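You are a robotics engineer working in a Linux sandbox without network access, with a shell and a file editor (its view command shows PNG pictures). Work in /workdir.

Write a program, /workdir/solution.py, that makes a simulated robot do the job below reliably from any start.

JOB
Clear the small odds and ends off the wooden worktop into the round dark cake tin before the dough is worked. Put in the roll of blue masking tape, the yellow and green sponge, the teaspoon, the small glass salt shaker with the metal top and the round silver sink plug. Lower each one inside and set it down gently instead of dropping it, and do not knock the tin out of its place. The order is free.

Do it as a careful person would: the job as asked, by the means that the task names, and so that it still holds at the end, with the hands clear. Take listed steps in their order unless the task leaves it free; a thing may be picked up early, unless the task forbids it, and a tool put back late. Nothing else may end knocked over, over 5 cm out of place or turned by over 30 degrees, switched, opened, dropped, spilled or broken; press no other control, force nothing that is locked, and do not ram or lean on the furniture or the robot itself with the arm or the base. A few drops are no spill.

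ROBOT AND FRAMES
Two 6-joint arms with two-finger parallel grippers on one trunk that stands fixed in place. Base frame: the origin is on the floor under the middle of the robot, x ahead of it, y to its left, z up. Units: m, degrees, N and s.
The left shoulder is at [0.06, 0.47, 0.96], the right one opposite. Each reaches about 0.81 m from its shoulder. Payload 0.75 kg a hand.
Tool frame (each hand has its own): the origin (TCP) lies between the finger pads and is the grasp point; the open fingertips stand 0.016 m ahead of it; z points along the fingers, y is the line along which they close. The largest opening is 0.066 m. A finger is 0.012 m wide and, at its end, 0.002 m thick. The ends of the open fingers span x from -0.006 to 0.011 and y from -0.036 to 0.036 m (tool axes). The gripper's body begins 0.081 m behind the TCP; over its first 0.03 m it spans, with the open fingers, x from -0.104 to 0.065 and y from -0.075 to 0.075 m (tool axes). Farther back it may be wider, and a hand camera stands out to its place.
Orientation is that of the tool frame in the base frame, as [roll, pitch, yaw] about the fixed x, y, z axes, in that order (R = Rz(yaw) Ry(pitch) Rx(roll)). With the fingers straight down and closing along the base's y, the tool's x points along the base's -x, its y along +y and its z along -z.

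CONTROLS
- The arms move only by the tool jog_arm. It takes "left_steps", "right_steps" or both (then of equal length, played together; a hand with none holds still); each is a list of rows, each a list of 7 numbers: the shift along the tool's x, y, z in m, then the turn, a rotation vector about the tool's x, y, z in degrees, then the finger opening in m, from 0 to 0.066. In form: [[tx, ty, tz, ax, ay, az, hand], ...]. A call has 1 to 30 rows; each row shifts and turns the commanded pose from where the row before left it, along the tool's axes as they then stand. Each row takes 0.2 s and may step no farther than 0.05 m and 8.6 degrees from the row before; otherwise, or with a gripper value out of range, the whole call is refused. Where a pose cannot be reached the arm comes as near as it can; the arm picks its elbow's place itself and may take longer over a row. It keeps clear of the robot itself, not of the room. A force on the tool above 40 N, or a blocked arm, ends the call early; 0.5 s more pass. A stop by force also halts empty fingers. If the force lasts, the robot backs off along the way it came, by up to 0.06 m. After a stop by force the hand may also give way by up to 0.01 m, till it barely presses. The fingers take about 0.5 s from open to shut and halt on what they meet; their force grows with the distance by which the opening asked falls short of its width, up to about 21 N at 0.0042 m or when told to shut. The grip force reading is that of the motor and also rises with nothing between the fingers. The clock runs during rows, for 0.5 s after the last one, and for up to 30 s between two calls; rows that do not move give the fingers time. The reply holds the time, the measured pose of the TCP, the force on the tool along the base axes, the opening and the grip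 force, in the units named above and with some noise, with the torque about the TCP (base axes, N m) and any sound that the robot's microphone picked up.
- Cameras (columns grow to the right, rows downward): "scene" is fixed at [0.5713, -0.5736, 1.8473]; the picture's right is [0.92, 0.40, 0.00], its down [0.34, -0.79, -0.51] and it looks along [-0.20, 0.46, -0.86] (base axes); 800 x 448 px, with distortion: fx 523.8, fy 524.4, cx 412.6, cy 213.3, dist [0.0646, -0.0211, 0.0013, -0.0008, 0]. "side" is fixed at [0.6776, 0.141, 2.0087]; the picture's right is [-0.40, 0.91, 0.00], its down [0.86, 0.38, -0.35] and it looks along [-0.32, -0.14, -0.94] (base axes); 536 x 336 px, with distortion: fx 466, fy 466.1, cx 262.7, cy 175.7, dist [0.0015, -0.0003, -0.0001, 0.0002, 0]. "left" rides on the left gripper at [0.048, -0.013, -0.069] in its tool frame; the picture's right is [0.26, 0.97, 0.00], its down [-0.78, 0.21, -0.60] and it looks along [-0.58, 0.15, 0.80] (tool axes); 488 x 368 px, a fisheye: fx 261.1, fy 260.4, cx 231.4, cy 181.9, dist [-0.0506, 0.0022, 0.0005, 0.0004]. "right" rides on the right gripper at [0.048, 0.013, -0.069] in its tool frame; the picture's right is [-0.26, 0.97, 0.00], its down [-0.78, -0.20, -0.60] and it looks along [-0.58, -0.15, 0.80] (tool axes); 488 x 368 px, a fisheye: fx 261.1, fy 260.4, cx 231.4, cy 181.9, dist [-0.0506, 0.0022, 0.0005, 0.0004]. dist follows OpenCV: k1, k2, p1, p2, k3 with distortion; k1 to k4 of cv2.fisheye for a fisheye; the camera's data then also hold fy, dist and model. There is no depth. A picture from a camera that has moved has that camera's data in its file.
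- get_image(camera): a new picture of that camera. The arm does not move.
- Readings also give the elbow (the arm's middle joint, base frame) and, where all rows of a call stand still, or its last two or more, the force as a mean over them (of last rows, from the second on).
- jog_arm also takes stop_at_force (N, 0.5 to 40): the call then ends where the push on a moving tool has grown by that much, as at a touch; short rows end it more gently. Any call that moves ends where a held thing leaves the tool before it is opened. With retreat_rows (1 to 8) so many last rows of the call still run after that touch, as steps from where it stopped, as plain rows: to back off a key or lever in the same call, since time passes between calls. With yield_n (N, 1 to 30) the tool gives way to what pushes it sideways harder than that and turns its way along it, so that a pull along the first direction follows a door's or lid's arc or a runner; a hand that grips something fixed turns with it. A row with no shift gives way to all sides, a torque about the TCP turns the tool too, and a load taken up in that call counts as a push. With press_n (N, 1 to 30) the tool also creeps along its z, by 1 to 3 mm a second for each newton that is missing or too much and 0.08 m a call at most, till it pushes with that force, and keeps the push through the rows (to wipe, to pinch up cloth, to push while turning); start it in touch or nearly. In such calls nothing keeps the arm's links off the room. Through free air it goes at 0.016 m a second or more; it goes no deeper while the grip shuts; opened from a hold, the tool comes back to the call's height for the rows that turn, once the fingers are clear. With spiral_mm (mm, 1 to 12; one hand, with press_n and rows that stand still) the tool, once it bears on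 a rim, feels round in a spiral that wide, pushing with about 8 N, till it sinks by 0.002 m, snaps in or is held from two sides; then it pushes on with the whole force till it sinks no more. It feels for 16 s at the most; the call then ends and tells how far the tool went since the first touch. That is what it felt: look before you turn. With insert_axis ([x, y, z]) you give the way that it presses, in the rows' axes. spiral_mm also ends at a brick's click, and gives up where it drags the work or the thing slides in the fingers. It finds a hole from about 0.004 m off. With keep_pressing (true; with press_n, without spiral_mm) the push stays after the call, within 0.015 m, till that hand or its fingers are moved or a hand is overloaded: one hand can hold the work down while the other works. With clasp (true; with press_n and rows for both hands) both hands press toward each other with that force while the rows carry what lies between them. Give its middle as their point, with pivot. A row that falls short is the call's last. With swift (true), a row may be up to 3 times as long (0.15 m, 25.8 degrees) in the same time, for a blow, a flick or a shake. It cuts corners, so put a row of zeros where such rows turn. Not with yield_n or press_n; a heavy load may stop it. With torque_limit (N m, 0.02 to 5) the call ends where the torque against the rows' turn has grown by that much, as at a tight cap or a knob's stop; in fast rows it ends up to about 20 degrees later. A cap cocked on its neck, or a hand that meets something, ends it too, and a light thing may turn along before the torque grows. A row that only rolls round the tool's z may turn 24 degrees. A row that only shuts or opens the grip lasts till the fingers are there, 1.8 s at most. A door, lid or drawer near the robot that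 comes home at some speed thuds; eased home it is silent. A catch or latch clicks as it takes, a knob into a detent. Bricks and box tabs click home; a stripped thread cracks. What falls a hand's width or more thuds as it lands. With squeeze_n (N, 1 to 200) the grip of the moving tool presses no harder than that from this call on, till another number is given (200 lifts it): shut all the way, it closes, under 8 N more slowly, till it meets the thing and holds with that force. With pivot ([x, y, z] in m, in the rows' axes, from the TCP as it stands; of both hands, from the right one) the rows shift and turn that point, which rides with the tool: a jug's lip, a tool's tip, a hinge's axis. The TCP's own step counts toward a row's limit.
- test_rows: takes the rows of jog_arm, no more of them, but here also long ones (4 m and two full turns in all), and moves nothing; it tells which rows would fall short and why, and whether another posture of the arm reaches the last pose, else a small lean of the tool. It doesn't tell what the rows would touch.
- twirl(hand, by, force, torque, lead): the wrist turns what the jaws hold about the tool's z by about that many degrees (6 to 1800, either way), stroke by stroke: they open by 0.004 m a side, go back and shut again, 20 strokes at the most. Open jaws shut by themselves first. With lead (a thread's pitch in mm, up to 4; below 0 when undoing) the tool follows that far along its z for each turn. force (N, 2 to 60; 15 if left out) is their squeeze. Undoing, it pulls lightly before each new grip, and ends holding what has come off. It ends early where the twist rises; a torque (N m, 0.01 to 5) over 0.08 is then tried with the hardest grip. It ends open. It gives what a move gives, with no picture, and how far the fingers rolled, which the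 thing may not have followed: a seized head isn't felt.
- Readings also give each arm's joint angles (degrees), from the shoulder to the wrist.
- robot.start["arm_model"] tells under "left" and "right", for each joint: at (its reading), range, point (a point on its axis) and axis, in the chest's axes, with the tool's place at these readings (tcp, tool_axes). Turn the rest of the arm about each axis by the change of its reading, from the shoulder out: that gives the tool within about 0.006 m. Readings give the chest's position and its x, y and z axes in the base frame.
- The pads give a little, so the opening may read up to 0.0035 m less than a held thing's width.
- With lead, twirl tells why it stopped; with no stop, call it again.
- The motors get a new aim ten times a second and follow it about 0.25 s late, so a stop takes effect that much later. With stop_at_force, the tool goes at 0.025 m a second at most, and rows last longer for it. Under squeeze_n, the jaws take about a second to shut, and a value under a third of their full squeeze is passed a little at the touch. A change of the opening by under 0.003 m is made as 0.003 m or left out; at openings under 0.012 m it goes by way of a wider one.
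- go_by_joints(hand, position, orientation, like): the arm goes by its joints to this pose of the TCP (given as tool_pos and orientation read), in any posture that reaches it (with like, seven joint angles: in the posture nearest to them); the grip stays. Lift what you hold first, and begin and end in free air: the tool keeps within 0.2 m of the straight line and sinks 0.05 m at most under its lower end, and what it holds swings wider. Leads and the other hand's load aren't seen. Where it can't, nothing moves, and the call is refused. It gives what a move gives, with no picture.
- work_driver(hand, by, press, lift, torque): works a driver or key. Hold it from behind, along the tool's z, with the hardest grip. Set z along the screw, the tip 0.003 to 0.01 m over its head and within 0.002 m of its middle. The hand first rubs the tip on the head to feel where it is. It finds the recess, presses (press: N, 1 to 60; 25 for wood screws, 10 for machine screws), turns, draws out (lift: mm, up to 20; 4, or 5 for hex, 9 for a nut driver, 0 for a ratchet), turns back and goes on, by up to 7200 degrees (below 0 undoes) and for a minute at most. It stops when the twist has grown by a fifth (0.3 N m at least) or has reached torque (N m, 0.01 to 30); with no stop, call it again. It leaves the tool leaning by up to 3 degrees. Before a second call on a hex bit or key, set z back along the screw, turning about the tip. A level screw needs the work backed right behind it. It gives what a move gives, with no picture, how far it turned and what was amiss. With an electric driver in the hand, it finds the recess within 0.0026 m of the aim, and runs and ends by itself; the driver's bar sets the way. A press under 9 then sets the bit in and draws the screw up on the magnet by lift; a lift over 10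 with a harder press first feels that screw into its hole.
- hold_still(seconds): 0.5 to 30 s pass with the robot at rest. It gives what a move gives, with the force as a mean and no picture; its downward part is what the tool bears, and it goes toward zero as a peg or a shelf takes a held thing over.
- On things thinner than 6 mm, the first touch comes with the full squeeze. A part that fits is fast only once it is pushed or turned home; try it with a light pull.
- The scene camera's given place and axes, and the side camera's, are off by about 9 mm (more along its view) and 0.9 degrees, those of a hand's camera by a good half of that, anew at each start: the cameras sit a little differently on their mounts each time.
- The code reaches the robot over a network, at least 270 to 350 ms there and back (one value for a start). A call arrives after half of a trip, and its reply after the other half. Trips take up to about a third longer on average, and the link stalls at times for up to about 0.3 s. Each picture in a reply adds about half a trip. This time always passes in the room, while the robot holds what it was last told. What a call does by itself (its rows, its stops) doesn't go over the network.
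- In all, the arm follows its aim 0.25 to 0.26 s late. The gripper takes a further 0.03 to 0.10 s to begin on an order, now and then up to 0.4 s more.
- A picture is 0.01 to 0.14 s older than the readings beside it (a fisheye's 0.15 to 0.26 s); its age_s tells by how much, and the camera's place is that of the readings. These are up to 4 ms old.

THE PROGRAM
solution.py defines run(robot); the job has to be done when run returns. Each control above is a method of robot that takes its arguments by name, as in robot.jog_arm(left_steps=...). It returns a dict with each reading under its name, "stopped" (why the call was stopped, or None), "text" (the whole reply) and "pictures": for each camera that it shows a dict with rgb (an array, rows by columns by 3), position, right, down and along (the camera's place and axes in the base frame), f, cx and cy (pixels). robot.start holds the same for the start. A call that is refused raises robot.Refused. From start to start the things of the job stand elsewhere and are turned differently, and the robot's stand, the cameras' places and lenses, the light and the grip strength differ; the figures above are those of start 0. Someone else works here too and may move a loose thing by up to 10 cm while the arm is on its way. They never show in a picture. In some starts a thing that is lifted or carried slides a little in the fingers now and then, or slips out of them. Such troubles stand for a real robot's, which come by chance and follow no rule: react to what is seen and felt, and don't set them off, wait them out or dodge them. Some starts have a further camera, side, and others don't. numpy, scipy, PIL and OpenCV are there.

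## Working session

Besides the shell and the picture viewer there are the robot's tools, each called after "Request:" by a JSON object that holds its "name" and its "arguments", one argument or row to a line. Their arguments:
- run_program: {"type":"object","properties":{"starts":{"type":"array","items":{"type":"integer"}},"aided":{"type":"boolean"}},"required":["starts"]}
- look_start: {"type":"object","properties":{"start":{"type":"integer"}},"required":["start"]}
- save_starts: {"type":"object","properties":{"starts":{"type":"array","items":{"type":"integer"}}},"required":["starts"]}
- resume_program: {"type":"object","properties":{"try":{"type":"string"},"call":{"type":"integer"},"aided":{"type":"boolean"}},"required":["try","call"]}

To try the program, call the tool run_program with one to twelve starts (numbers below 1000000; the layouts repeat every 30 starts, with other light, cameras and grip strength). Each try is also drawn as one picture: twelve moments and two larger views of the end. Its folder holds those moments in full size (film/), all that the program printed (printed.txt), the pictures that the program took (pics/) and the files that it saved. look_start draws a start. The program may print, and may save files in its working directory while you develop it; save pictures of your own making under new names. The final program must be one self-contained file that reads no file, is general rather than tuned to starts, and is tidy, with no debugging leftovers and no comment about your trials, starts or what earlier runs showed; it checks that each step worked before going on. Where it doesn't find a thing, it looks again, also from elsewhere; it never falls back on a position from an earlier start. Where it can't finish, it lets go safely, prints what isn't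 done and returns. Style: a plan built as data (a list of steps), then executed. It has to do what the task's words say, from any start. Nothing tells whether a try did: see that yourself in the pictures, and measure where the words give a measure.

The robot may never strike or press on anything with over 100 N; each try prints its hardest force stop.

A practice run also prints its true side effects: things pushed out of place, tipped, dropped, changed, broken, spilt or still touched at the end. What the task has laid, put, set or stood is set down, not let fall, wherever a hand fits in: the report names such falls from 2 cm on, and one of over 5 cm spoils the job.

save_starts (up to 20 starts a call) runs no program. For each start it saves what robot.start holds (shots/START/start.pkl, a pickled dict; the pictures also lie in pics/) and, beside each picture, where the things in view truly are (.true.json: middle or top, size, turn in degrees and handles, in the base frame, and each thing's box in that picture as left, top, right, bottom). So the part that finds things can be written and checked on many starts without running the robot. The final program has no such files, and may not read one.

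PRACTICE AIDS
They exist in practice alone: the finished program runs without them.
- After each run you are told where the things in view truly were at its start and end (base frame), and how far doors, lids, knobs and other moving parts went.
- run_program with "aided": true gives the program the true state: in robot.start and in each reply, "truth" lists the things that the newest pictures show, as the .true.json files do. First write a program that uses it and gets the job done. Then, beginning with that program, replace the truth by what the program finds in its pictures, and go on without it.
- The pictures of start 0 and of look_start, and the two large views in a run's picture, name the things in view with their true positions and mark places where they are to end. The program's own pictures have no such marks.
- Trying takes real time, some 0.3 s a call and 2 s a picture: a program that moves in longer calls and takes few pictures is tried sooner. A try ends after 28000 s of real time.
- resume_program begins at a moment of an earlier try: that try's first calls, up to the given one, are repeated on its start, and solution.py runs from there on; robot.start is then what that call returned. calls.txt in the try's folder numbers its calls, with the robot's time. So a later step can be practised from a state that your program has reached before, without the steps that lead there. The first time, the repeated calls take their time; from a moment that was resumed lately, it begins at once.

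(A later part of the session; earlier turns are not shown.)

View /workdir/v/scenes_rest.jpg

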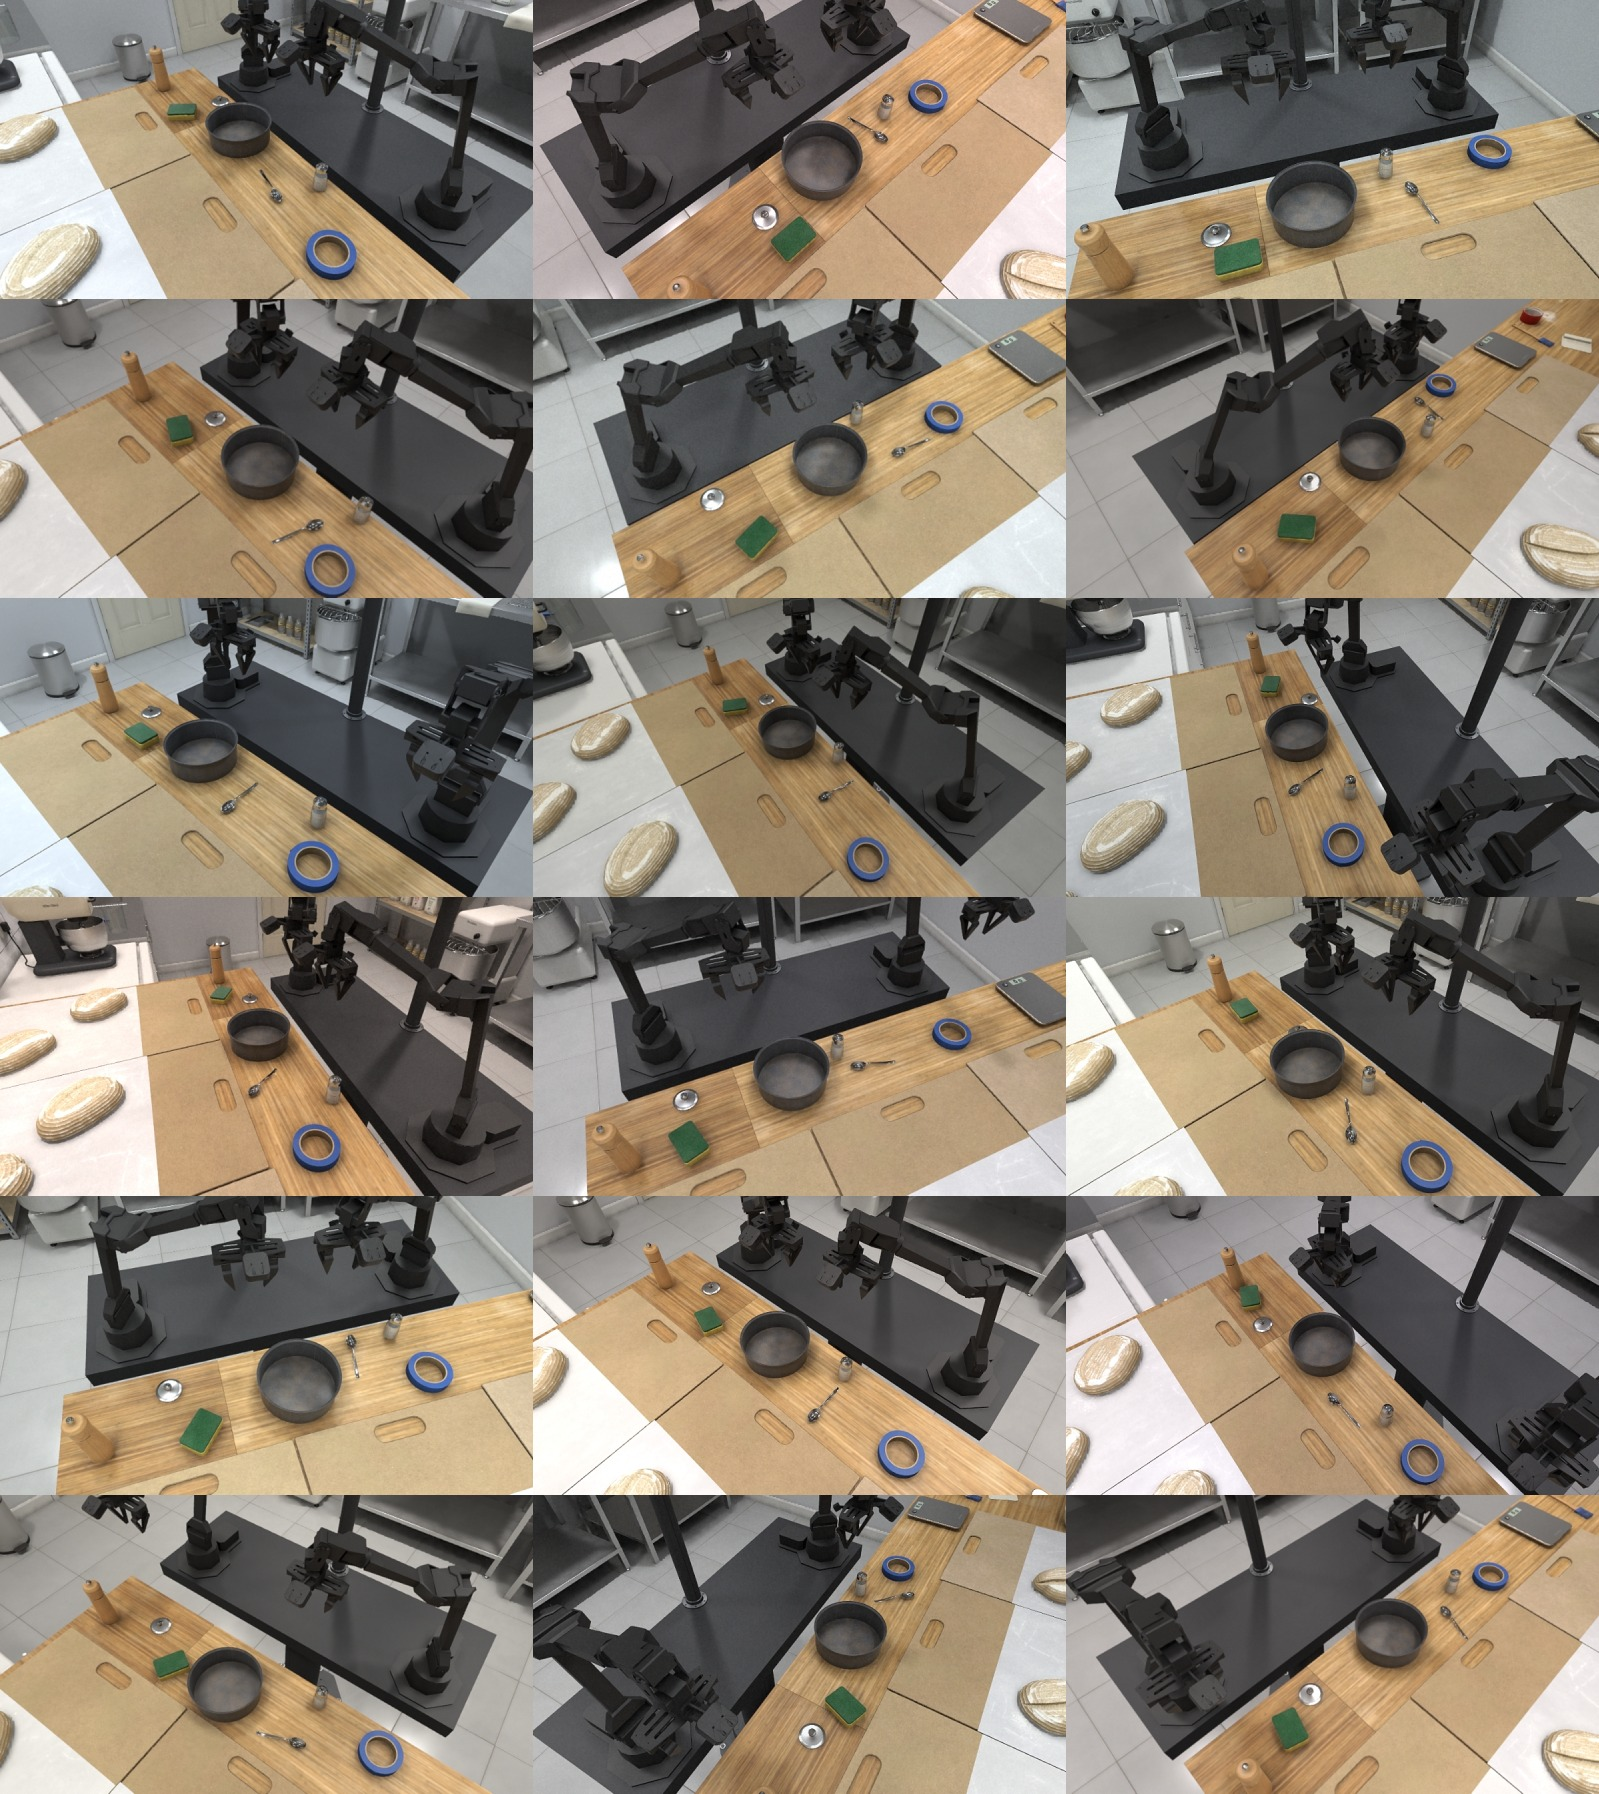

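View /workdir/v/objs.jpg

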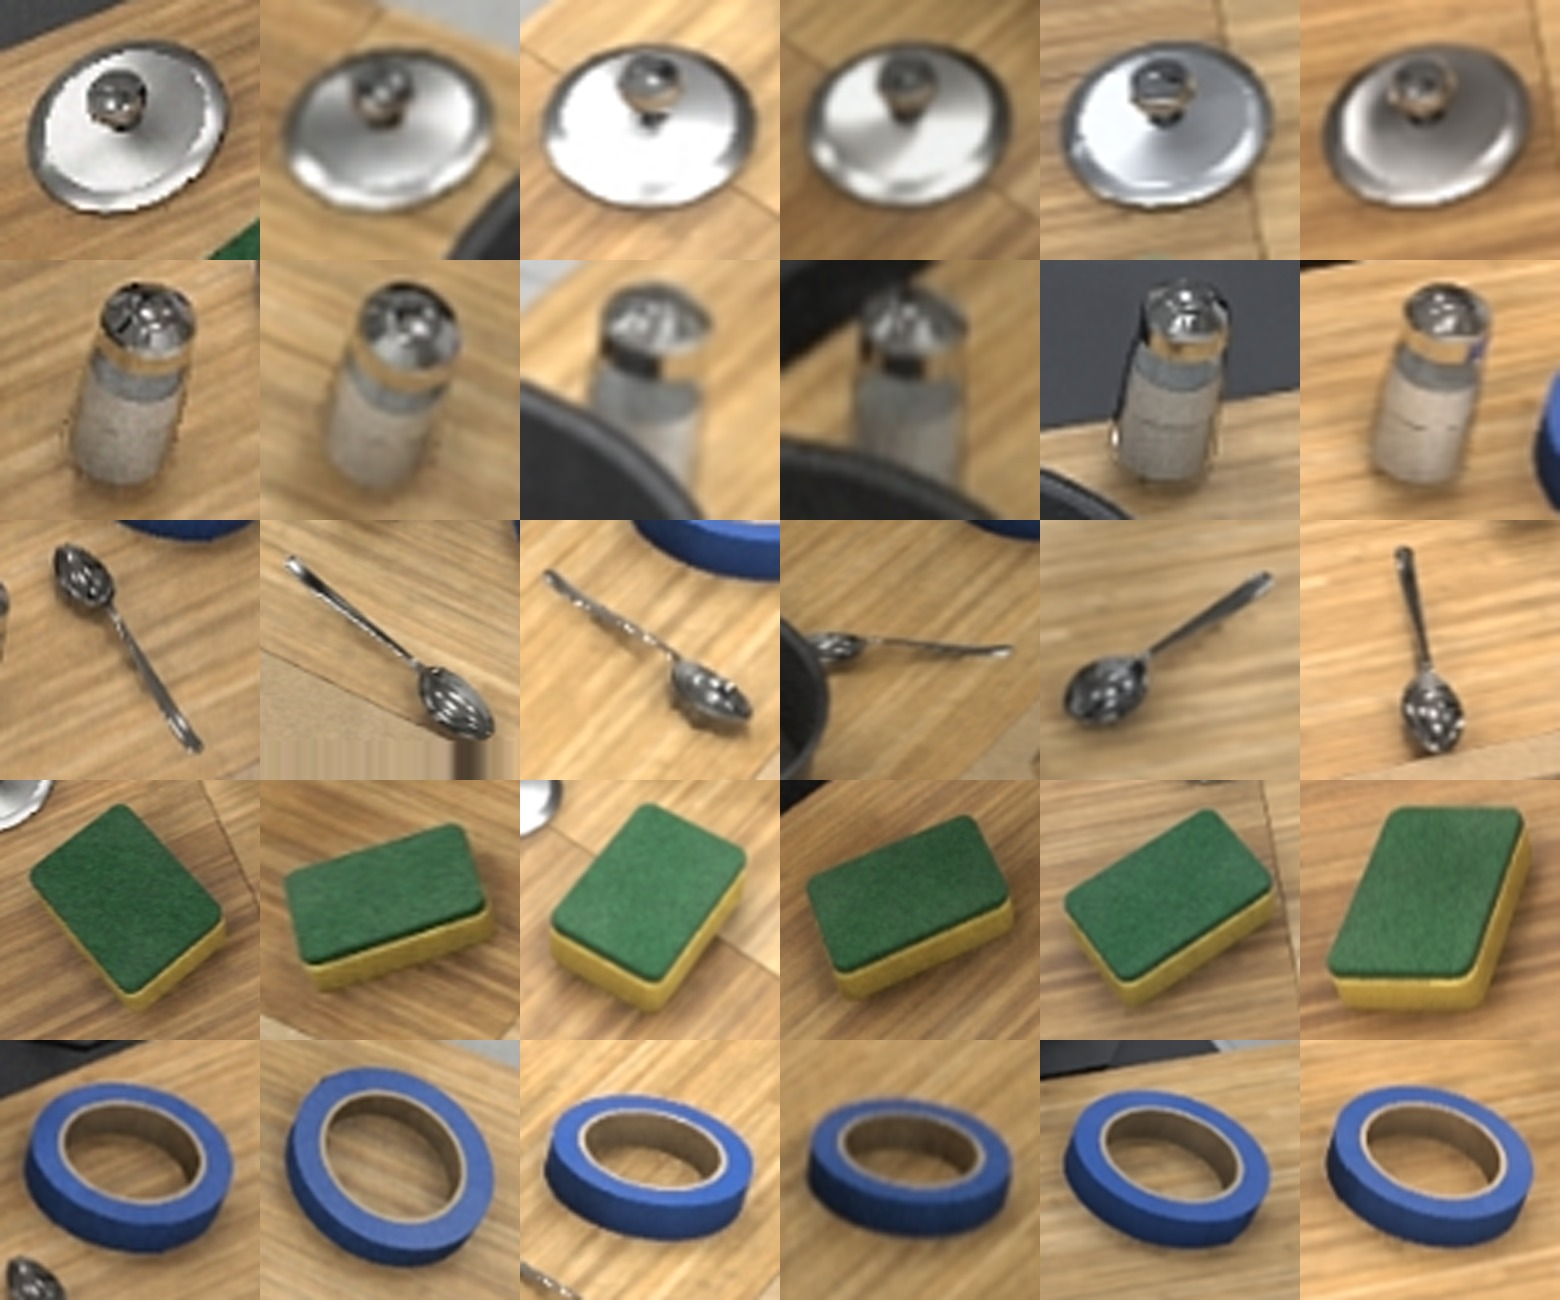

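```bash
cd /workdir; mkdir -p dev; cat > dev/geo.py <<'EOF'
import numpy as np, cv2, json, pickle, glob
from scipy.spatial.transform import Rotation as Rot
def axes(p): return np.array([p['right'],p['down'],p['along']],float)
def project(p,P):
    P=np.asarray(P,float); c=(P-np.asarray(p['position']))@axes(p).T
    k=np.asarray(p['dist'],float)
    if p['model']=='fisheye':
        r=np.hypot(c[...,0],c[...,1])+1e-12; t=np.arctan2(r,c[...,2]); t2=t*t
        s=t*(1+t2*(k[0]+t2*(k[1]+t2*(k[2]+t2*k[3]))))/r
        x,y=c[...,0]*s,c[...,1]*s
    else:
        a,b=c[...,0]/c[...,2],c[...,1]/c[...,2]; r2=a*a+b*b
        s=1+r2*(k[0]+r2*(k[1]+r2*k[4]))
        x=a*s+2*k[2]*a*b+k[3]*(r2+2*a*a); y=b*s+k[2]*(r2+2*b*b)+2*k[3]*a*b
    return np.stack([x*p['f']+p['cx'],y*p['fy']+p['cy']],-1)
def rays(p,uv):
    uv=np.asarray(uv,float).reshape(-1,1,2); K=np.array([[p['f'],0,p['cx']],[0,p['fy'],p['cy']],[0,0,1]])
    if p['model']=='fisheye':
        x=(uv[:,0,0]-p['cx'])/p['f'];y=(uv[:,0,1]-p['cy'])/p['fy'];rd=np.hypot(x,y)+1e-12;t=rd.copy();k=p['dist']
        for _ in range(10):
            t2=t*t;t=rd/(1+t2*(k[0]+t2*(k[1]+t2*(k[2]+t2*k[3]))))
        d=np.stack([np.sin(t)*x/rd,np.sin(t)*y/rd,np.cos(t)],-1)
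    else:
        n=cv2.undistortPoints(uv,K,np.asarray(p['dist'],float))[:,0]; d=np.c_[n,np.ones(len(n))]; d/=np.linalg.norm(d,axis=1)[:,None]
    return d@axes(p)
def ortho(p,x0,x1,y0,y1,res,z=0.9):
    X,Y=np.meshgrid(np.arange(x0,x1,res),np.arange(y0,y1,res),indexing='ij')
    uv=project(p,np.stack([X,Y,np.full_like(X,z)],-1)).astype(np.float32)
    return cv2.remap(p['rgb'],uv[...,0],uv[...,1],cv2.INTER_LINEAR)
def start(i): return pickle.load(open(f'/workdir/shots/{i}/start.pkl','rb'))
def truth(i):
    T={}
    for f in glob.glob(f'/workdir/shots/{i}/pics/*.true.json'):
        for t in json.load(open(f))['things']: T[t['name']]=t
    return T
def save(n,im): cv2.imwrite('/workdir/v/'+n,im[...,::-1] if im.ndim==3 else im)
EOF
cat > solution.py <<'EOF'
import numpy as np, pickle, time
from scipy.spatial.transform import Rotation as Rot
LOG=[]
class Arm:
    def __init__(s,robot,h):
        s.r=robot;s.h=h;s.last=robot.start
        s.p,s.R=s.read();s.w=0.066
    def read(s):
        return np.array(s.last[s.h+'_tool_pos']),Rot.from_euler('xyz',s.last[s.h+'_orientation'],degrees=True)
    def go(s,p,R=None,w=None,step=0.03,**k):
        R=s.R if R is None else R; w=s.w if w is None else w
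        p=np.array(p,float)
        rv=(s.R.inv()*R).as_rotvec()
        n=int(max(1,np.ceil(np.linalg.norm(p-s.p)/step),np.ceil(np.degrees(np.linalg.norm(rv))/8)))
        rows=[];Rc=s.R
        for i in range(n):
            rows.append(list(Rc.inv().apply((p-s.p)/n))+list(np.degrees(rv/n))+[w]);Rc=Rc*Rot.from_rotvec(rv/n)
        rows.append([0]*6+[w])
        t=time.time()
        s.last=s.r.jog_arm(**{s.h+'_steps':[[float(v) for v in r] for r in rows]},**k)
        s.p,s.R,s.w=p,R,w
        q,Q=s.read()
        print(s.h,'cmd',p.round(4),'err',((q-p)*1000).round(1),'rot',np.degrees((Q*R.inv()).as_rotvec()).round(1),s.last[s.h+'_ft_force'],s.last['stopped'],list(s.last['pictures']),s.last['time'],round(time.time()-t,1))
    def snap(s,tag,cam=None):
        r=s.r.get_image(camera=cam or s.h); LOG.append((tag,r)); return r
def down(yaw): return Rot.from_euler('z',yaw,degrees=True)*Rot.from_euler('xyz',[180,0,180],degrees=True)
def run(robot):
    T={t['name']:t for t in robot.start['truth']}
    print(robot.start.keys())
    L,R=Arm(robot,'left'),Arm(robot,'right')
    L.go(L.p+[0,0.05,0]); print(L.last['text']); 
    r=L.snap('x'); print(r['text'],r.keys())
    L.go(L.p,w=0.0);L.snap('closed');L.go(L.p,w=0.03);L.snap('half');L.go(L.p,w=0.066)
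    for a,n,top in ((L,'masking tape',.925),(L,'teaspoon',.93),(L,'salt shaker',.988),(L,'cake tin',.975),(R,'plug',.93),(R,'sponge',.935)):
        c=np.array(T[n]['centre'])
        a.go([c[0],c[1],1.13],down(0))
        for z in (0.14,0.08,0.04):
            a.go([c[0],c[1],top+z]);a.snap(f'{n} {z}')
        a.snap(n+' scene','scene')
        a.go([c[0],c[1],1.13])
        if n=='cake tin': a.go([0.3,0.4,1.15])
    pickle.dump(LOG,open('log.pkl','wb'))
EOF
```

```text
(no output)
```

Request:
{"name": "run_program", "arguments": {
  "starts": [1],
  "aided": true
}}

```text
start 1: the program ran to its end; ended at 77 s after 62 calls; force stops 0; side effects: none; picture: runs/003_start1/film.png
truly, at the start (base frame, m): masking tape middle [0.445, 0.431, 0.912], turned -25.0 degrees; cake tin middle [0.402, -0.024, 0.937], turned -78.0 degrees; sponge middle [0.43, -0.4, 0.916]; teaspoon middle [0.434, 0.239, 0.907], turned 19.0 degrees; salt shaker middle [0.31, 0.196, 0.944], turned 24.0 degrees; plug middle [0.328, -0.25, 0.913], turned -14.0 degrees
truly, at the end (base frame, m): masking tape middle [0.445, 0.431, 0.912], turned -25.0 degrees; cake tin middle [0.402, -0.024, 0.937], turned -78.0 degrees; sponge middle [0.43, -0.4, 0.916]; teaspoon middle [0.434, 0.239, 0.907], turned 19.0 degrees; salt shaker middle [0.31, 0.196, 0.944], turned 24.0 degrees; plug middle [0.328, -0.25, 0.913], turned -14.0 degrees; salt mill middle [0.45, -0.53, 0.99], turned -90.0 degrees; kitchen scale tare button middle [0.309, 0.755, 0.919], slid to -0.0 (shut 0.0, open 0.002); kitchen scale middle [0.395, 0.81, 0.909], turned -90.0 degrees
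truly, parts that move: top tool unit drawer slides from 0 (shut) to 475 (open) mm: 0 at the start, 0 to 0 on the way, 0 at the end; kitchen scale tare button slides from 0 (shut) to 2 (open) mm: -0 at the start, -0 to -0 on the way, -0 at the end; second tool unit drawer slides from 0 (shut) to 475 (open) mm: 0 at the start, 0 to 0 on the way, 0 at the end
3 1.2
left cmd [0.434 0.239 0.97 ] err [-0.1 -0.2 -2.4] rot [-0.3  0.7  0.2] [10.5, -6.5, 3.4] None [] 27.2 1.1
left cmd [0.434 0.239 1.13 ] err [-0.2 -0.2  2. ] rot [-0.7 -0.1 -0.2] [-19.1, 10.7, -15.8] None [] 30.5 1.7
left cmd [0.31  0.196 1.13 ] err [ 3.5 -2.2 -6. ] rot [ 0.6  0.9 -0.2] [14.4, -14.0, 11.3] None [] 32.5 1.4
left cmd [0.31  0.196 1.128] err [ 3.2 -2.1 -5.8] rot [ 0.6  0.9 -0.2] [13.4, -13.9, 11.8] None [] 33.7 1.0
left cmd [0.31  0.196 1.068] err [ 1.7 -1.  -5.6] rot [ 0.6  0.9 -0.1] [14.0, -13.5, 6.6] None [] 35.9 1.3
left cmd [0.31  0.196 1.028] err [ 1.6 -1.4 -2.2] rot [ 0.2  0.5 -0.1] [8.9, -10.0, 6.0] None [] 37.8 1.2
left cmd [0.31  0.196 1.13 ] err [-2.   2.6  1.3] rot [-0.5 -0.1 -0.2] [-10.1, 10.9, -12.8] None [] 40.7 1.3
left cmd [ 0.402 -0.024  1.13 ] err [-45.5 114.1   3.2] rot [-1.2 -0.8 -0.2] [-7.8, 11.3, -14.7] None [] 42.3 1.5
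left cmd [ 0.402 -0.024  1.115] err [-45.2 113.1 -10.9] rot [ 1.1  1.  -0.2] [19.5, -26.0, 15.8] None [] 43.6 0.8
left cmd [ 0.402 -0.024  1.055] err [-46.6 115.  -13. ] rot [ 1.2  1.1 -0.1] [17.5, -23.2, 9.3] None [] 45.7 1.7
left cmd [ 0.402 -0.024  1.015] err [-47.9 116.5 -12.3] rot [ 1.2  1.1 -0.1] [15.3, -21.1, 6.0] None [] 47.6 1.1
left cmd [ 0.402 -0.024  1.13 ] err [-50.1 119.6   2.9] rot [-0.4 -0.2 -0.2] [-13.8, 19.3, -14.5] None [] 50.5 1.4
left cmd [0.3  0.4  1.15] err [-45.5 122.7  -5.9] rot [-1.1  0.2  0. ] [10.5, 1.5, 5.7] None [] 54.5 2.9
right cmd [ 0.328 -0.25   1.13 ] err [ 2.1  2.7 -6.1] rot [-0.3  0.9  0.1] [13.2, 11.1, 9.2] None [] 56.7 2.3
right cmd [ 0.328 -0.25   1.07 ] err [ 1.   0.9 -3.7] rot [-0.3  0.9  0.1] [12.3, 10.2, 7.4] None [] 58.2 1.0
right cmd [ 0.328 -0.25   1.01 ] err [0.6 0.2 2.5] rot [0.4 0.  0.1] [5.6, 4.6, 4.9] None [] 60.3 1.2
right cmd [ 0.328 -0.25   0.97 ] err [0.9 0.3 5.6] rot [ 0.8 -0.5  0.1] [0.7, 1.1, 5.9] None [] 62.2 1.4
right cmd [ 0.328 -0.25   1.13 ] err [-1.4 -1.2 -1.3] rot [0.2 0.3 0.2] [-6.9, -5.2, -9.2] None [] 65.5 1.9
right cmd [ 0.43 -0.4   1.13] err [-1.5 -1.4  0.5] rot [0.7 0.1 0.1] [-15.8, -1.8, -11.9] None [] 67.9 1.7
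right cmd [ 0.43  -0.4    1.075] err [ 3.  -1.4 -8.6] rot [0.5 1.6 0.1] [16.0, 3.8, 6.4] None [] 69.3 1.3
right cmd [ 0.43  -0.4    1.015] err [ 1.   0.8 -4.3] rot [0.6 0.9 0.2] [10.6, 1.9, 4.3] None [] 71.5 1.4
right cmd [ 0.43  -0.4    0.975] err [0.4 1.3 3. ] rot [ 0.8 -0.4  0.2] [1.8, -0.5, 5.6] None [] 73.4 1.2
right cmd [ 0.43 -0.4   1.13] err [-1.1 -0.4  0.7] rot [0.8 0.1 0.4] [-14.9, -2.3, -11.8] None [] 76.7 2.2
```

```bash
cd /workdir/runs/003_start1; ls . pics film | head -120 | tr '\n' ' '; head -70 printed.txt; head -20 calls.txt; sed -n 35,42p calls.txt
```

```text
.: calls.txt film film.png log.pkl pics printed.txt solution.py  film: 00_0s.png 01_5s.png 02_16s.png 03_17s.png 04_28s.png 05_34s.png 06_44s.png 07_48s.png 08_60s.png 09_63s.png 10_74s.png 11_77s.png  pics: 000_left.json 000_left.png 000_right.json 000_right.png 000_scene.json 000_scene.png 000_side.json 000_side.png 002_left.json 002_left.png 004_left.json 004_left.png 007_left.json 007_left.png 012_left.json 012_left.png 014_left.json 014_left.png 017_left.json 017_left.png 018_scene.json 018_scene.png 023_left.json 023_left.png 025_left.json 025_left.png 027_left.json 027_left.png 028_scene.json 028_scene.png 033_left.json 033_left.png 035_left.json 035_left.png 037_left.json 037_left.png 038_scene.json 038_scene.png 042_left.json 042_left.png 045_left.json 045_left.png 047_left.json 047_left.png 048_scene.json 048_scene.png 054_right.json 054_right.png 057_right.json 057_right.png 059_right.json 059_right.png 060_scene.json 060_scene.png 065_right.json 065_right.png 067_right.json 067_right.png 069_right.json 069_right.png 070_scene.json 070_scene.png dict_keys(['stopped', 'text', 'time', 'left_tool_pos', 'left_orientation', 'left_ft_force', 'left_torque', 'left_gripper_width', 'left_gripper_force',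 'left_joint angles', 'left_elbow', 'right_tool_pos', 'right_orientation', 'right_ft_force', 'right_torque', 'right_gripper_width', 'right_gripper_force', 'right_joint angles', 'right_elbow', 'chest position', 'chest axes', 'truth', 'pictures', 'arm_model'])
left cmd [0.2591 0.1815 1.162 ] err [ 0.8 -3.2 -4.4] rot [ 0.9  0.6 -0. ] [10.6, -16.1, 14.0] None [] 1.3 1.0
time: 1.3
left_tool_pos: [0.2599, 0.1783, 1.1576]
left_orientation: [178.6, -1.0, 179.9]
left_ft_force: [10.6, -16.1, 14.0]
left_torque: [0.36, 0.31, 0.05]
left_gripper_width: 0.0661
left_gripper_force: 0.0
left_joint angles: [55.5, 3.4, 0.0, 66.8, 0.1, 111.5, 55.5]
left_elbow: [0.1042, 0.406, 1.256]
right_tool_pos: [0.2714, -0.1018, 1.1614]
right_orientation: [-179.4, -0.3, 180.0]
right_ft_force: [-6.5, -13.1, -10.9]
right_torque: [0.32, -0.18, 0.0]
right_gripper_width: 0.0661
right_gripper_force: 0.0
right_joint angles: [60.1, 20.9, 0.0, 40.8, 0.0, 118.9, 60.1]
right_elbow: [0.141, -0.3291, 1.219]
left joints allow a turn about the tool's z of: [230.0, -120.0]
chest position: [0.0, 0.0, 0.96]
chest axes: [[1.0, 0.0, 0.0], [0.0, 1.0, 0.0], [0.0, 0.0, 1.0]]
taken dict_keys(['stopped', 'text', 'taken', 'truth', 'pictures'])
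left cmd [0.2591 0.1815 1.162 ] err [ 1.7 -2.9 -4.4] rot [0.7 0.5 0.2] [7.8, -11.6, 6.0] None [] 3.4 1.2
left cmd [0.2591 0.1815 1.162 ] err [ 1.6 -2.7 -4.3] rot [0.7 0.5 0.2] [7.2, -11.2, 7.0] None [] 5.4 1.0
left cmd [0.2591 0.1815 1.162 ] err [ 1.5 -2.5 -4.1] rot [0.7 0.5 0.2] [3.9, -6.0, 0.8] None [] 7.3 1.3
left cmd [0.445 0.431 1.13 ] err [-3.8  1.9  0.1] rot [-1.   0.2  0.3] [-16.0, 0.0, -10.1] None [] 10.5 2.6
left cmd [0.445 0.431 1.065] err [ 2.5  0.4 -9.5] rot [-0.9  1.6  0.2] [19.3, -1.5, 6.5] None [] 12.2 1.9
left cmd [0.445 0.431 1.005] err [ 0.1 -0.6 -4.5] rot [-1.   0.8  0.1] [11.8, -2.7, 4.2] None [] 14.1 1.2
left cmd [0.445 0.431 0.965] err [ 0.  -1.3  3.8] rot [-1.1 -0.5  0.1] [1.9, 0.8, 6.7] None [] 16.0 1.3
left cmd [0.445 0.431 1.13 ] err [-2.3  1.3  0.6] rot [-1.  -0.1 -0.2] [-17.6, 1.4, -12.9] None [] 19.3 1.6
left cmd [0.434 0.239 1.13 ] err [-3.9  2.9  2. ] rot [-0.7  0.  -0.2] [-18.9, 12.2, -15.5] None [] 21.7 1.8
left cmd [0.434 0.239 1.07 ] err [ 1.3 -1.2 -9.9] rot [ 0.3  1.6 -0. ] [21.1, -11.8, 8.6] None [] 23.1 1.0
left cmd [0.434 0.239 1.01 ] err [ 1.2 -1.1 -9.5] rot [0.2 1.5 0.1] [18.5, -12.3, 4.7] None [] 25.3 1.2
left cmd [0.434 0.239 0.97 ] err [-0.1 -0.2 -2.4] rot [-0.3  0.7  0.2] [10.5, -6.5, 3.4] None [] 27.2 1.1
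left cmd [0.434 0.239 1.13 ] err [-0.2 -0.2  2. ] rot [-0.7 -0.1 -0.2] [-19.1, 10.7, -15.8] None [] 30.5 1.7
left cmd [0.31  0.196 1.13 ] err [ 3.5 -2.2 -6. ] rot [ 0.6  0.9 -0.2] [14.4, -14.0, 11.3] None [] 32.5 1.4
left cmd [0.31  0.196 1.128] err [ 3.2 -2.1 -5.8] rot [ 0.6  0.9 -0.2] [13.4, -13.9, 11.8] None [] 33.7 1.0
left cmd [0.31  0.196 1.068] err [ 1.7 -1.  -5.6] rot [ 0.6  0.9 -0.1] [14.0, -13.5, 6.6] None [] 35.9 1.3
left cmd [0.31  0.196 1.028] err [ 1.6 -1.4 -2.2] rot [ 0.2  0.5 -0.1] [8.9, -10.0, 6.0] None [] 37.8 1.2
left cmd [0.31  0.196 1.13 ] err [-2.   2.6  1.3] rot [-0.5 -0.1 -0.2] [-10.1, 10.9, -12.8] None [] 40.7 1.3
left cmd [ 0.402 -0.024  1.13 ] err [-45.5 114.1   3.2] rot [-1.2 -0.8 -0.2] [-7.8, 11.3, -14.7] None [] 42.3 1.5
left cmd [ 0.402 -0.024  1.115] err [-45.2 113.1 -10.9] rot [ 1.1  1.  -0.2] [19.5, -26.0, 15.8] None [] 43.6 0.8
left cmd [ 0.402 -0.024  1.055] err [-46.6 115.  -13. ] rot [ 1.2  1.1 -0.1] [17.5, -23.2, 9.3] None [] 45.7 1.7
left cmd [ 0.402 -0.024  1.015] err [-47.9 116.5 -12.3] rot [ 1.2  1.1 -0.1] [15.3, -21.1, 6.0] None [] 47.6 1.1
left cmd [ 0.402 -0.024  1.13 ] err [-50.1 119.6   2.9] rot [-0.4 -0.2 -0.2] [-13.8, 19.3, -14.5] None [] 50.5 1.4
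left cmd [0.3  0.4  1.15] err [-45.5 122.7  -5.9] rot [-1.1  0.2  0. ] [10.5, 1.5, 5.7] None [] 54.5 2.9
right cmd [ 0.328 -0.25   1.13 ] err [ 2.1  2.7 -6.1] rot [-0.3  0.9  0.1] [13.2, 11.1, 9.2] None [] 56.7 2.3
right cmd [ 0.328 -0.25   1.07 ] err [ 1.   0.9 -3.7] rot [-0.3  0.9  0.1] [12.3, 10.2, 7.4] None [] 58.2 1.0
right cmd [ 0.328 -0.25   1.01 ] err [0.6 0.2 2.5] rot [0.4 0.  0.1] [5.6, 4.6, 4.9] None [] 60.3 1.2
right cmd [ 0.328 -0.25   0.97 ] err [0.9 0.3 5.6] rot [ 0.8 -0.5  0.1] [0.7, 1.1, 5.9] None [] 62.2 1.4
right cmd [ 0.328 -0.25   1.13 ] err [-1.4 -1.2 -1.3] rot [0.2 0.3 0.2] [-6.9, -5.2, -9.2] None [] 65.5 1.9
right cmd [ 0.43 -0.4   1.13] err [-1.5 -1.4  0.5] rot [0.7 0.1 0.1] [-15.8, -1.8, -11.9] None [] 67.9 1.7
right cmd [ 0.43  -0.4    1.075] err [ 3.  -1.4 -8.6] rot [0.5 1.6 0.1] [16.0, 3.8, 6.4] None [] 69.3 1.3
right cmd [ 0.43  -0.4    1.015] err [ 1.   0.8 -4.3] rot [0.6 0.9 0.2] [10.6, 1.9, 4.3] None [] 71.5 1.4
right cmd [ 0.43  -0.4    0.975] err [0.4 1.3 3. ] rot [ 0.8 -0.4  0.2] [1.8, -0.5, 5.6] None [] 73.4 1.2
right cmd [ 0.43 -0.4   1.13] err [-1.1 -0.4  0.7] rot [0.8 0.1 0.4] [-14.9, -2.3, -11.8] None [] 76.7 2.2
1 1.3 s jog_arm
2 1.6 s get_image
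3 3.4 s jog_arm
4 3.8 s get_image
5 5.4 s jog_arm
6 5.7 s get_image
7 7.3 s jog_arm
8 10.5 s jog_arm
9 12.2 s jog_arm
10 12.5 s get_image
11 14.1 s jog_arm
12 14.4 s get_image
13 16.0 s jog_arm
14 16.4 s get_image
15 16.9 s get_image
16 19.3 s jog_arm
17 21.7 s jog_arm
18 23.1 s jog_arm
19 23.5 s get_image
20 25.3 s jog_arm
35 42.3 s jog_arm
36 43.6 s jog_arm
37 43.9 s get_image
38 45.7 s jog_arm
39 46.0 s get_image
40 47.6 s jog_arm
41 48.0 s get_image
42 48.5 s get_image
```

```bash
cd /workdir; python3 -c "
import sys;sys.path.insert(0,'dev')
from geo import *
L=pickle.load(open('runs/003_start1/log.pkl','rb'))
ims=[r['pictures'][k]['rgb'] for t,r in L for k in r['pictures'] if k!='scene' and 'tin' not in t]
print(len(ims))
save('a.jpg',np.vstack([np.hstack(ims[j:j+3]) for j in range(0,18,3)]))
"
```

```text
18
```

View /workdir/v/a.jpg

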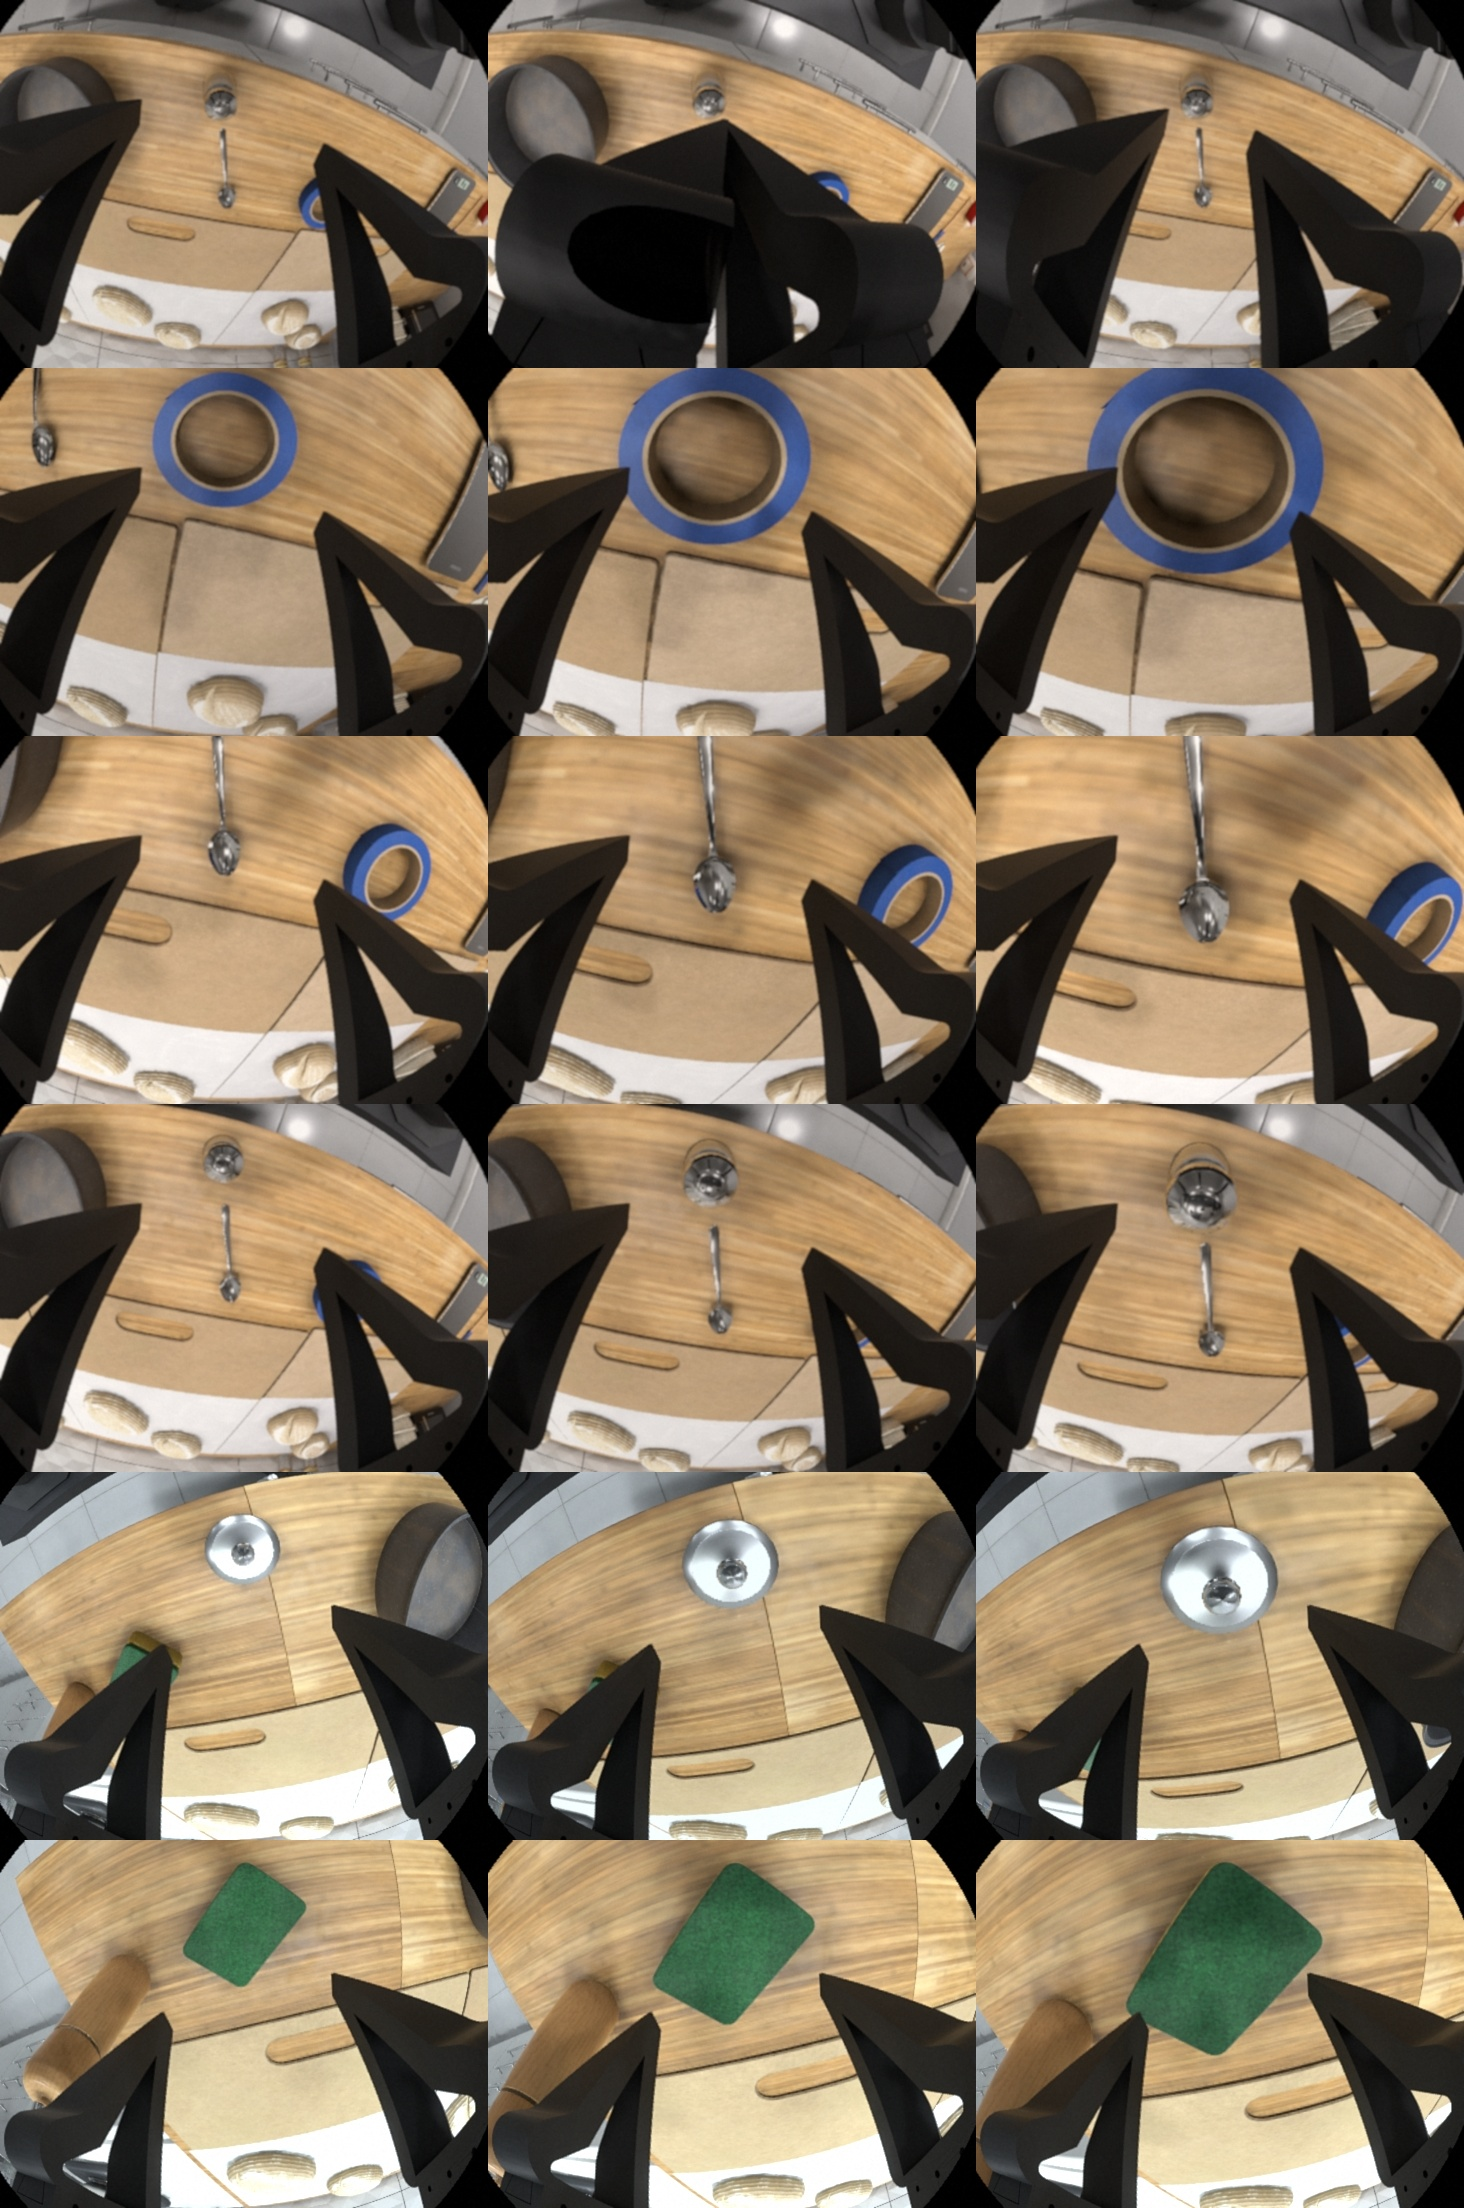

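```bash
cd /workdir; cat > dev/t1.py <<'EOF'
import sys;sys.path.insert(0,'dev')
from geo import *
s=start(1)
L=pickle.load(open('runs/003_start1/log.pkl','rb'))
print(L[4][1]['text']); print(L[4][1]['taken'])
ps=[s['pictures']['scene'],s['pictures']['side'],s['pictures']['left'],s['pictures']['right']]+[r['pictures'][k] for t,r in L for k in r['pictures'] if t in('teaspoon 0.14','teaspoon 0.04','plug 0.14','sponge 0.04')]
ims=[ortho(p,0.15,0.85,-0.7,0.7,0.002) for p in ps]
save('a.jpg',np.vstack([np.hstack(ims[j:j+2]) for j in range(0,8,2)]))
for i in range(30):
    T=truth(i)
    k=np.array(T['cake tin']['centre'][:2])
    def d(a,b): return np.linalg.norm(np.array(T[a]['centre'][:2])-T[b]['centre'][:2]).round(3) if a in T and b in T else None
    print(i,'mill-sponge',d('salt mill','sponge'),'mill-plug',d('salt mill','plug'),'tin-sponge',d('cake tin','sponge'),'tin-plug',d('cake tin','plug'),'tin-spoon',d('cake tin','teaspoon'),'tin-shaker',d('cake tin','salt shaker'),'sh-spoon',d('salt shaker','teaspoon'),'sh-tape',d('salt shaker','masking tape'))
EOF
python3 dev/t1.py
```

```text
taken

0 mill-sponge 0.137 mill-plug 0.301 tin-sponge 0.354 tin-plug 0.194 tin-spoon 0.185 tin-shaker 0.221 sh-spoon 0.148 sh-tape 0.194
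1 mill-sponge None mill-plug None tin-sponge 0.377 tin-plug 0.238 tin-spoon 0.265 tin-shaker 0.238 sh-spoon 0.131 sh-tape 0.271
2 mill-sponge None mill-plug None tin-sponge 0.225 tin-plug 0.259 tin-spoon 0.311 tin-shaker 0.213 sh-spoon 0.099 sh-tape 0.218
3 mill-sponge None mill-plug None tin-sponge 0.267 tin-plug 0.282 tin-spoon 0.239 tin-shaker 0.32 sh-spoon 0.158 sh-tape 0.198
4 mill-sponge 0.203 mill-plug 0.354 tin-sponge 0.324 tin-plug 0.199 tin-spoon 0.339 tin-shaker 0.289 sh-spoon 0.097 sh-tape 0.128
5 mill-sponge 0.28 mill-plug 0.319 tin-sponge 0.23 tin-plug 0.193 tin-spoon 0.263 tin-shaker 0.151 sh-spoon 0.135 sh-tape 0.241
6 mill-sponge None mill-plug None tin-sponge 0.327 tin-plug 0.182 tin-spoon 0.209 tin-shaker 0.169 sh-spoon 0.11 sh-tape 0.262
7 mill-sponge 0.238 mill-plug 0.296 tin-sponge 0.253 tin-plug 0.236 tin-spoon 0.214 tin-shaker 0.203 sh-spoon 0.162 sh-tape 0.291
8 mill-sponge 0.186 mill-plug 0.184 tin-sponge 0.3 tin-plug 0.345 tin-spoon 0.283 tin-shaker 0.191 sh-spoon 0.115 sh-tape 0.287
9 mill-sponge 0.226 mill-plug 0.171 tin-sponge 0.225 tin-plug 0.283 tin-spoon 0.219 tin-shaker 0.203 sh-spoon 0.135 sh-tape 0.197
10 mill-sponge None mill-plug None tin-sponge 0.194 tin-plug 0.337 tin-spoon 0.136 tin-shaker 0.35 sh-spoon 0.217 sh-tape 0.153
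11 mill-sponge None mill-plug None tin-sponge 0.405 tin-plug 0.248 tin-spoon 0.212 tin-shaker 0.283 sh-spoon 0.13 sh-tape 0.104
12 mill-sponge None mill-plug None tin-sponge 0.25 tin-plug 0.24 tin-spoon 0.238 tin-shaker 0.326 sh-spoon 0.141 sh-tape 0.217
13 mill-sponge 0.243 mill-plug 0.231 tin-sponge 0.215 tin-plug 0.202 tin-spoon 0.186 tin-shaker 0.261 sh-spoon 0.075 sh-tape 0.154
14 mill-sponge 0.243 mill-plug 0.201 tin-sponge 0.203 tin-plug 0.229 tin-spoon 0.268 tin-shaker 0.225 sh-spoon 0.13 sh-tape 0.3
15 mill-sponge None mill-plug None tin-sponge 0.28 tin-plug 0.246 tin-spoon 0.214 tin-shaker 0.298 sh-spoon 0.168 sh-tape 0.168
16 mill-sponge None mill-plug None tin-sponge 0.292 tin-plug 0.345 tin-spoon 0.261 tin-shaker 0.19 sh-spoon 0.192 sh-tape 0.278
17 mill-sponge None mill-plug None tin-sponge 0.335 tin-plug 0.215 tin-spoon 0.319 tin-shaker 0.225 sh-spoon 0.122 sh-tape 0.26
18 mill-sponge None mill-plug None tin-sponge 0.226 tin-plug 0.325 tin-spoon 0.195 tin-shaker 0.396 sh-spoon 0.215 sh-tape 0.129
19 mill-sponge None mill-plug None tin-sponge 0.276 tin-plug 0.242 tin-spoon 0.281 tin-shaker 0.205 sh-spoon 0.128 sh-tape 0.355
20 mill-sponge None mill-plug None tin-sponge 0.3 tin-plug 0.21 tin-spoon 0.18 tin-shaker 0.283 sh-spoon 0.143 sh-tape 0.163
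21 mill-sponge None mill-plug None tin-sponge 0.344 tin-plug 0.297 tin-spoon 0.192 tin-shaker 0.336 sh-spoon 0.207 sh-tape 0.169
22 mill-sponge 0.141 mill-plug 0.196 tin-sponge 0.317 tin-plug 0.298 tin-spoon 0.248 tin-shaker 0.164 sh-spoon 0.114 sh-tape 0.374
23 mill-sponge None mill-plug None tin-sponge 0.362 tin-plug 0.175 tin-spoon 0.203 tin-shaker 0.182 sh-spoon 0.115 sh-tape 0.258
24 mill-sponge None mill-plug None tin-sponge 0.265 tin-plug 0.334 tin-spoon 0.185 tin-shaker 0.322 sh-spoon 0.136 sh-tape 0.152
25 mill-sponge None mill-plug None tin-sponge 0.256 tin-plug 0.382 tin-spoon 0.235 tin-shaker 0.227 sh-spoon 0.113 sh-tape 0.266
26 mill-sponge None mill-plug None tin-sponge 0.348 tin-plug 0.24 tin-spoon 0.223 tin-shaker 0.308 sh-spoon 0.124 sh-tape 0.148
27 mill-sponge 0.305 mill-plug 0.174 tin-sponge 0.19 tin-plug 0.337 tin-spoon 0.213 tin-shaker 0.27 sh-spoon 0.154 sh-tape 0.207
28 mill-sponge 0.321 mill-plug 0.214 tin-sponge 0.23 tin-plug 0.322 tin-spoon 0.253 tin-shaker 0.226 sh-spoon 0.116 sh-tape 0.184
29 mill-sponge 0.152 mill-plug 0.267 tin-sponge 0.398 tin-plug 0.293 tin-spoon 0.219 tin-shaker 0.305 sh-spoon 0.145 sh-tape 0.149
```

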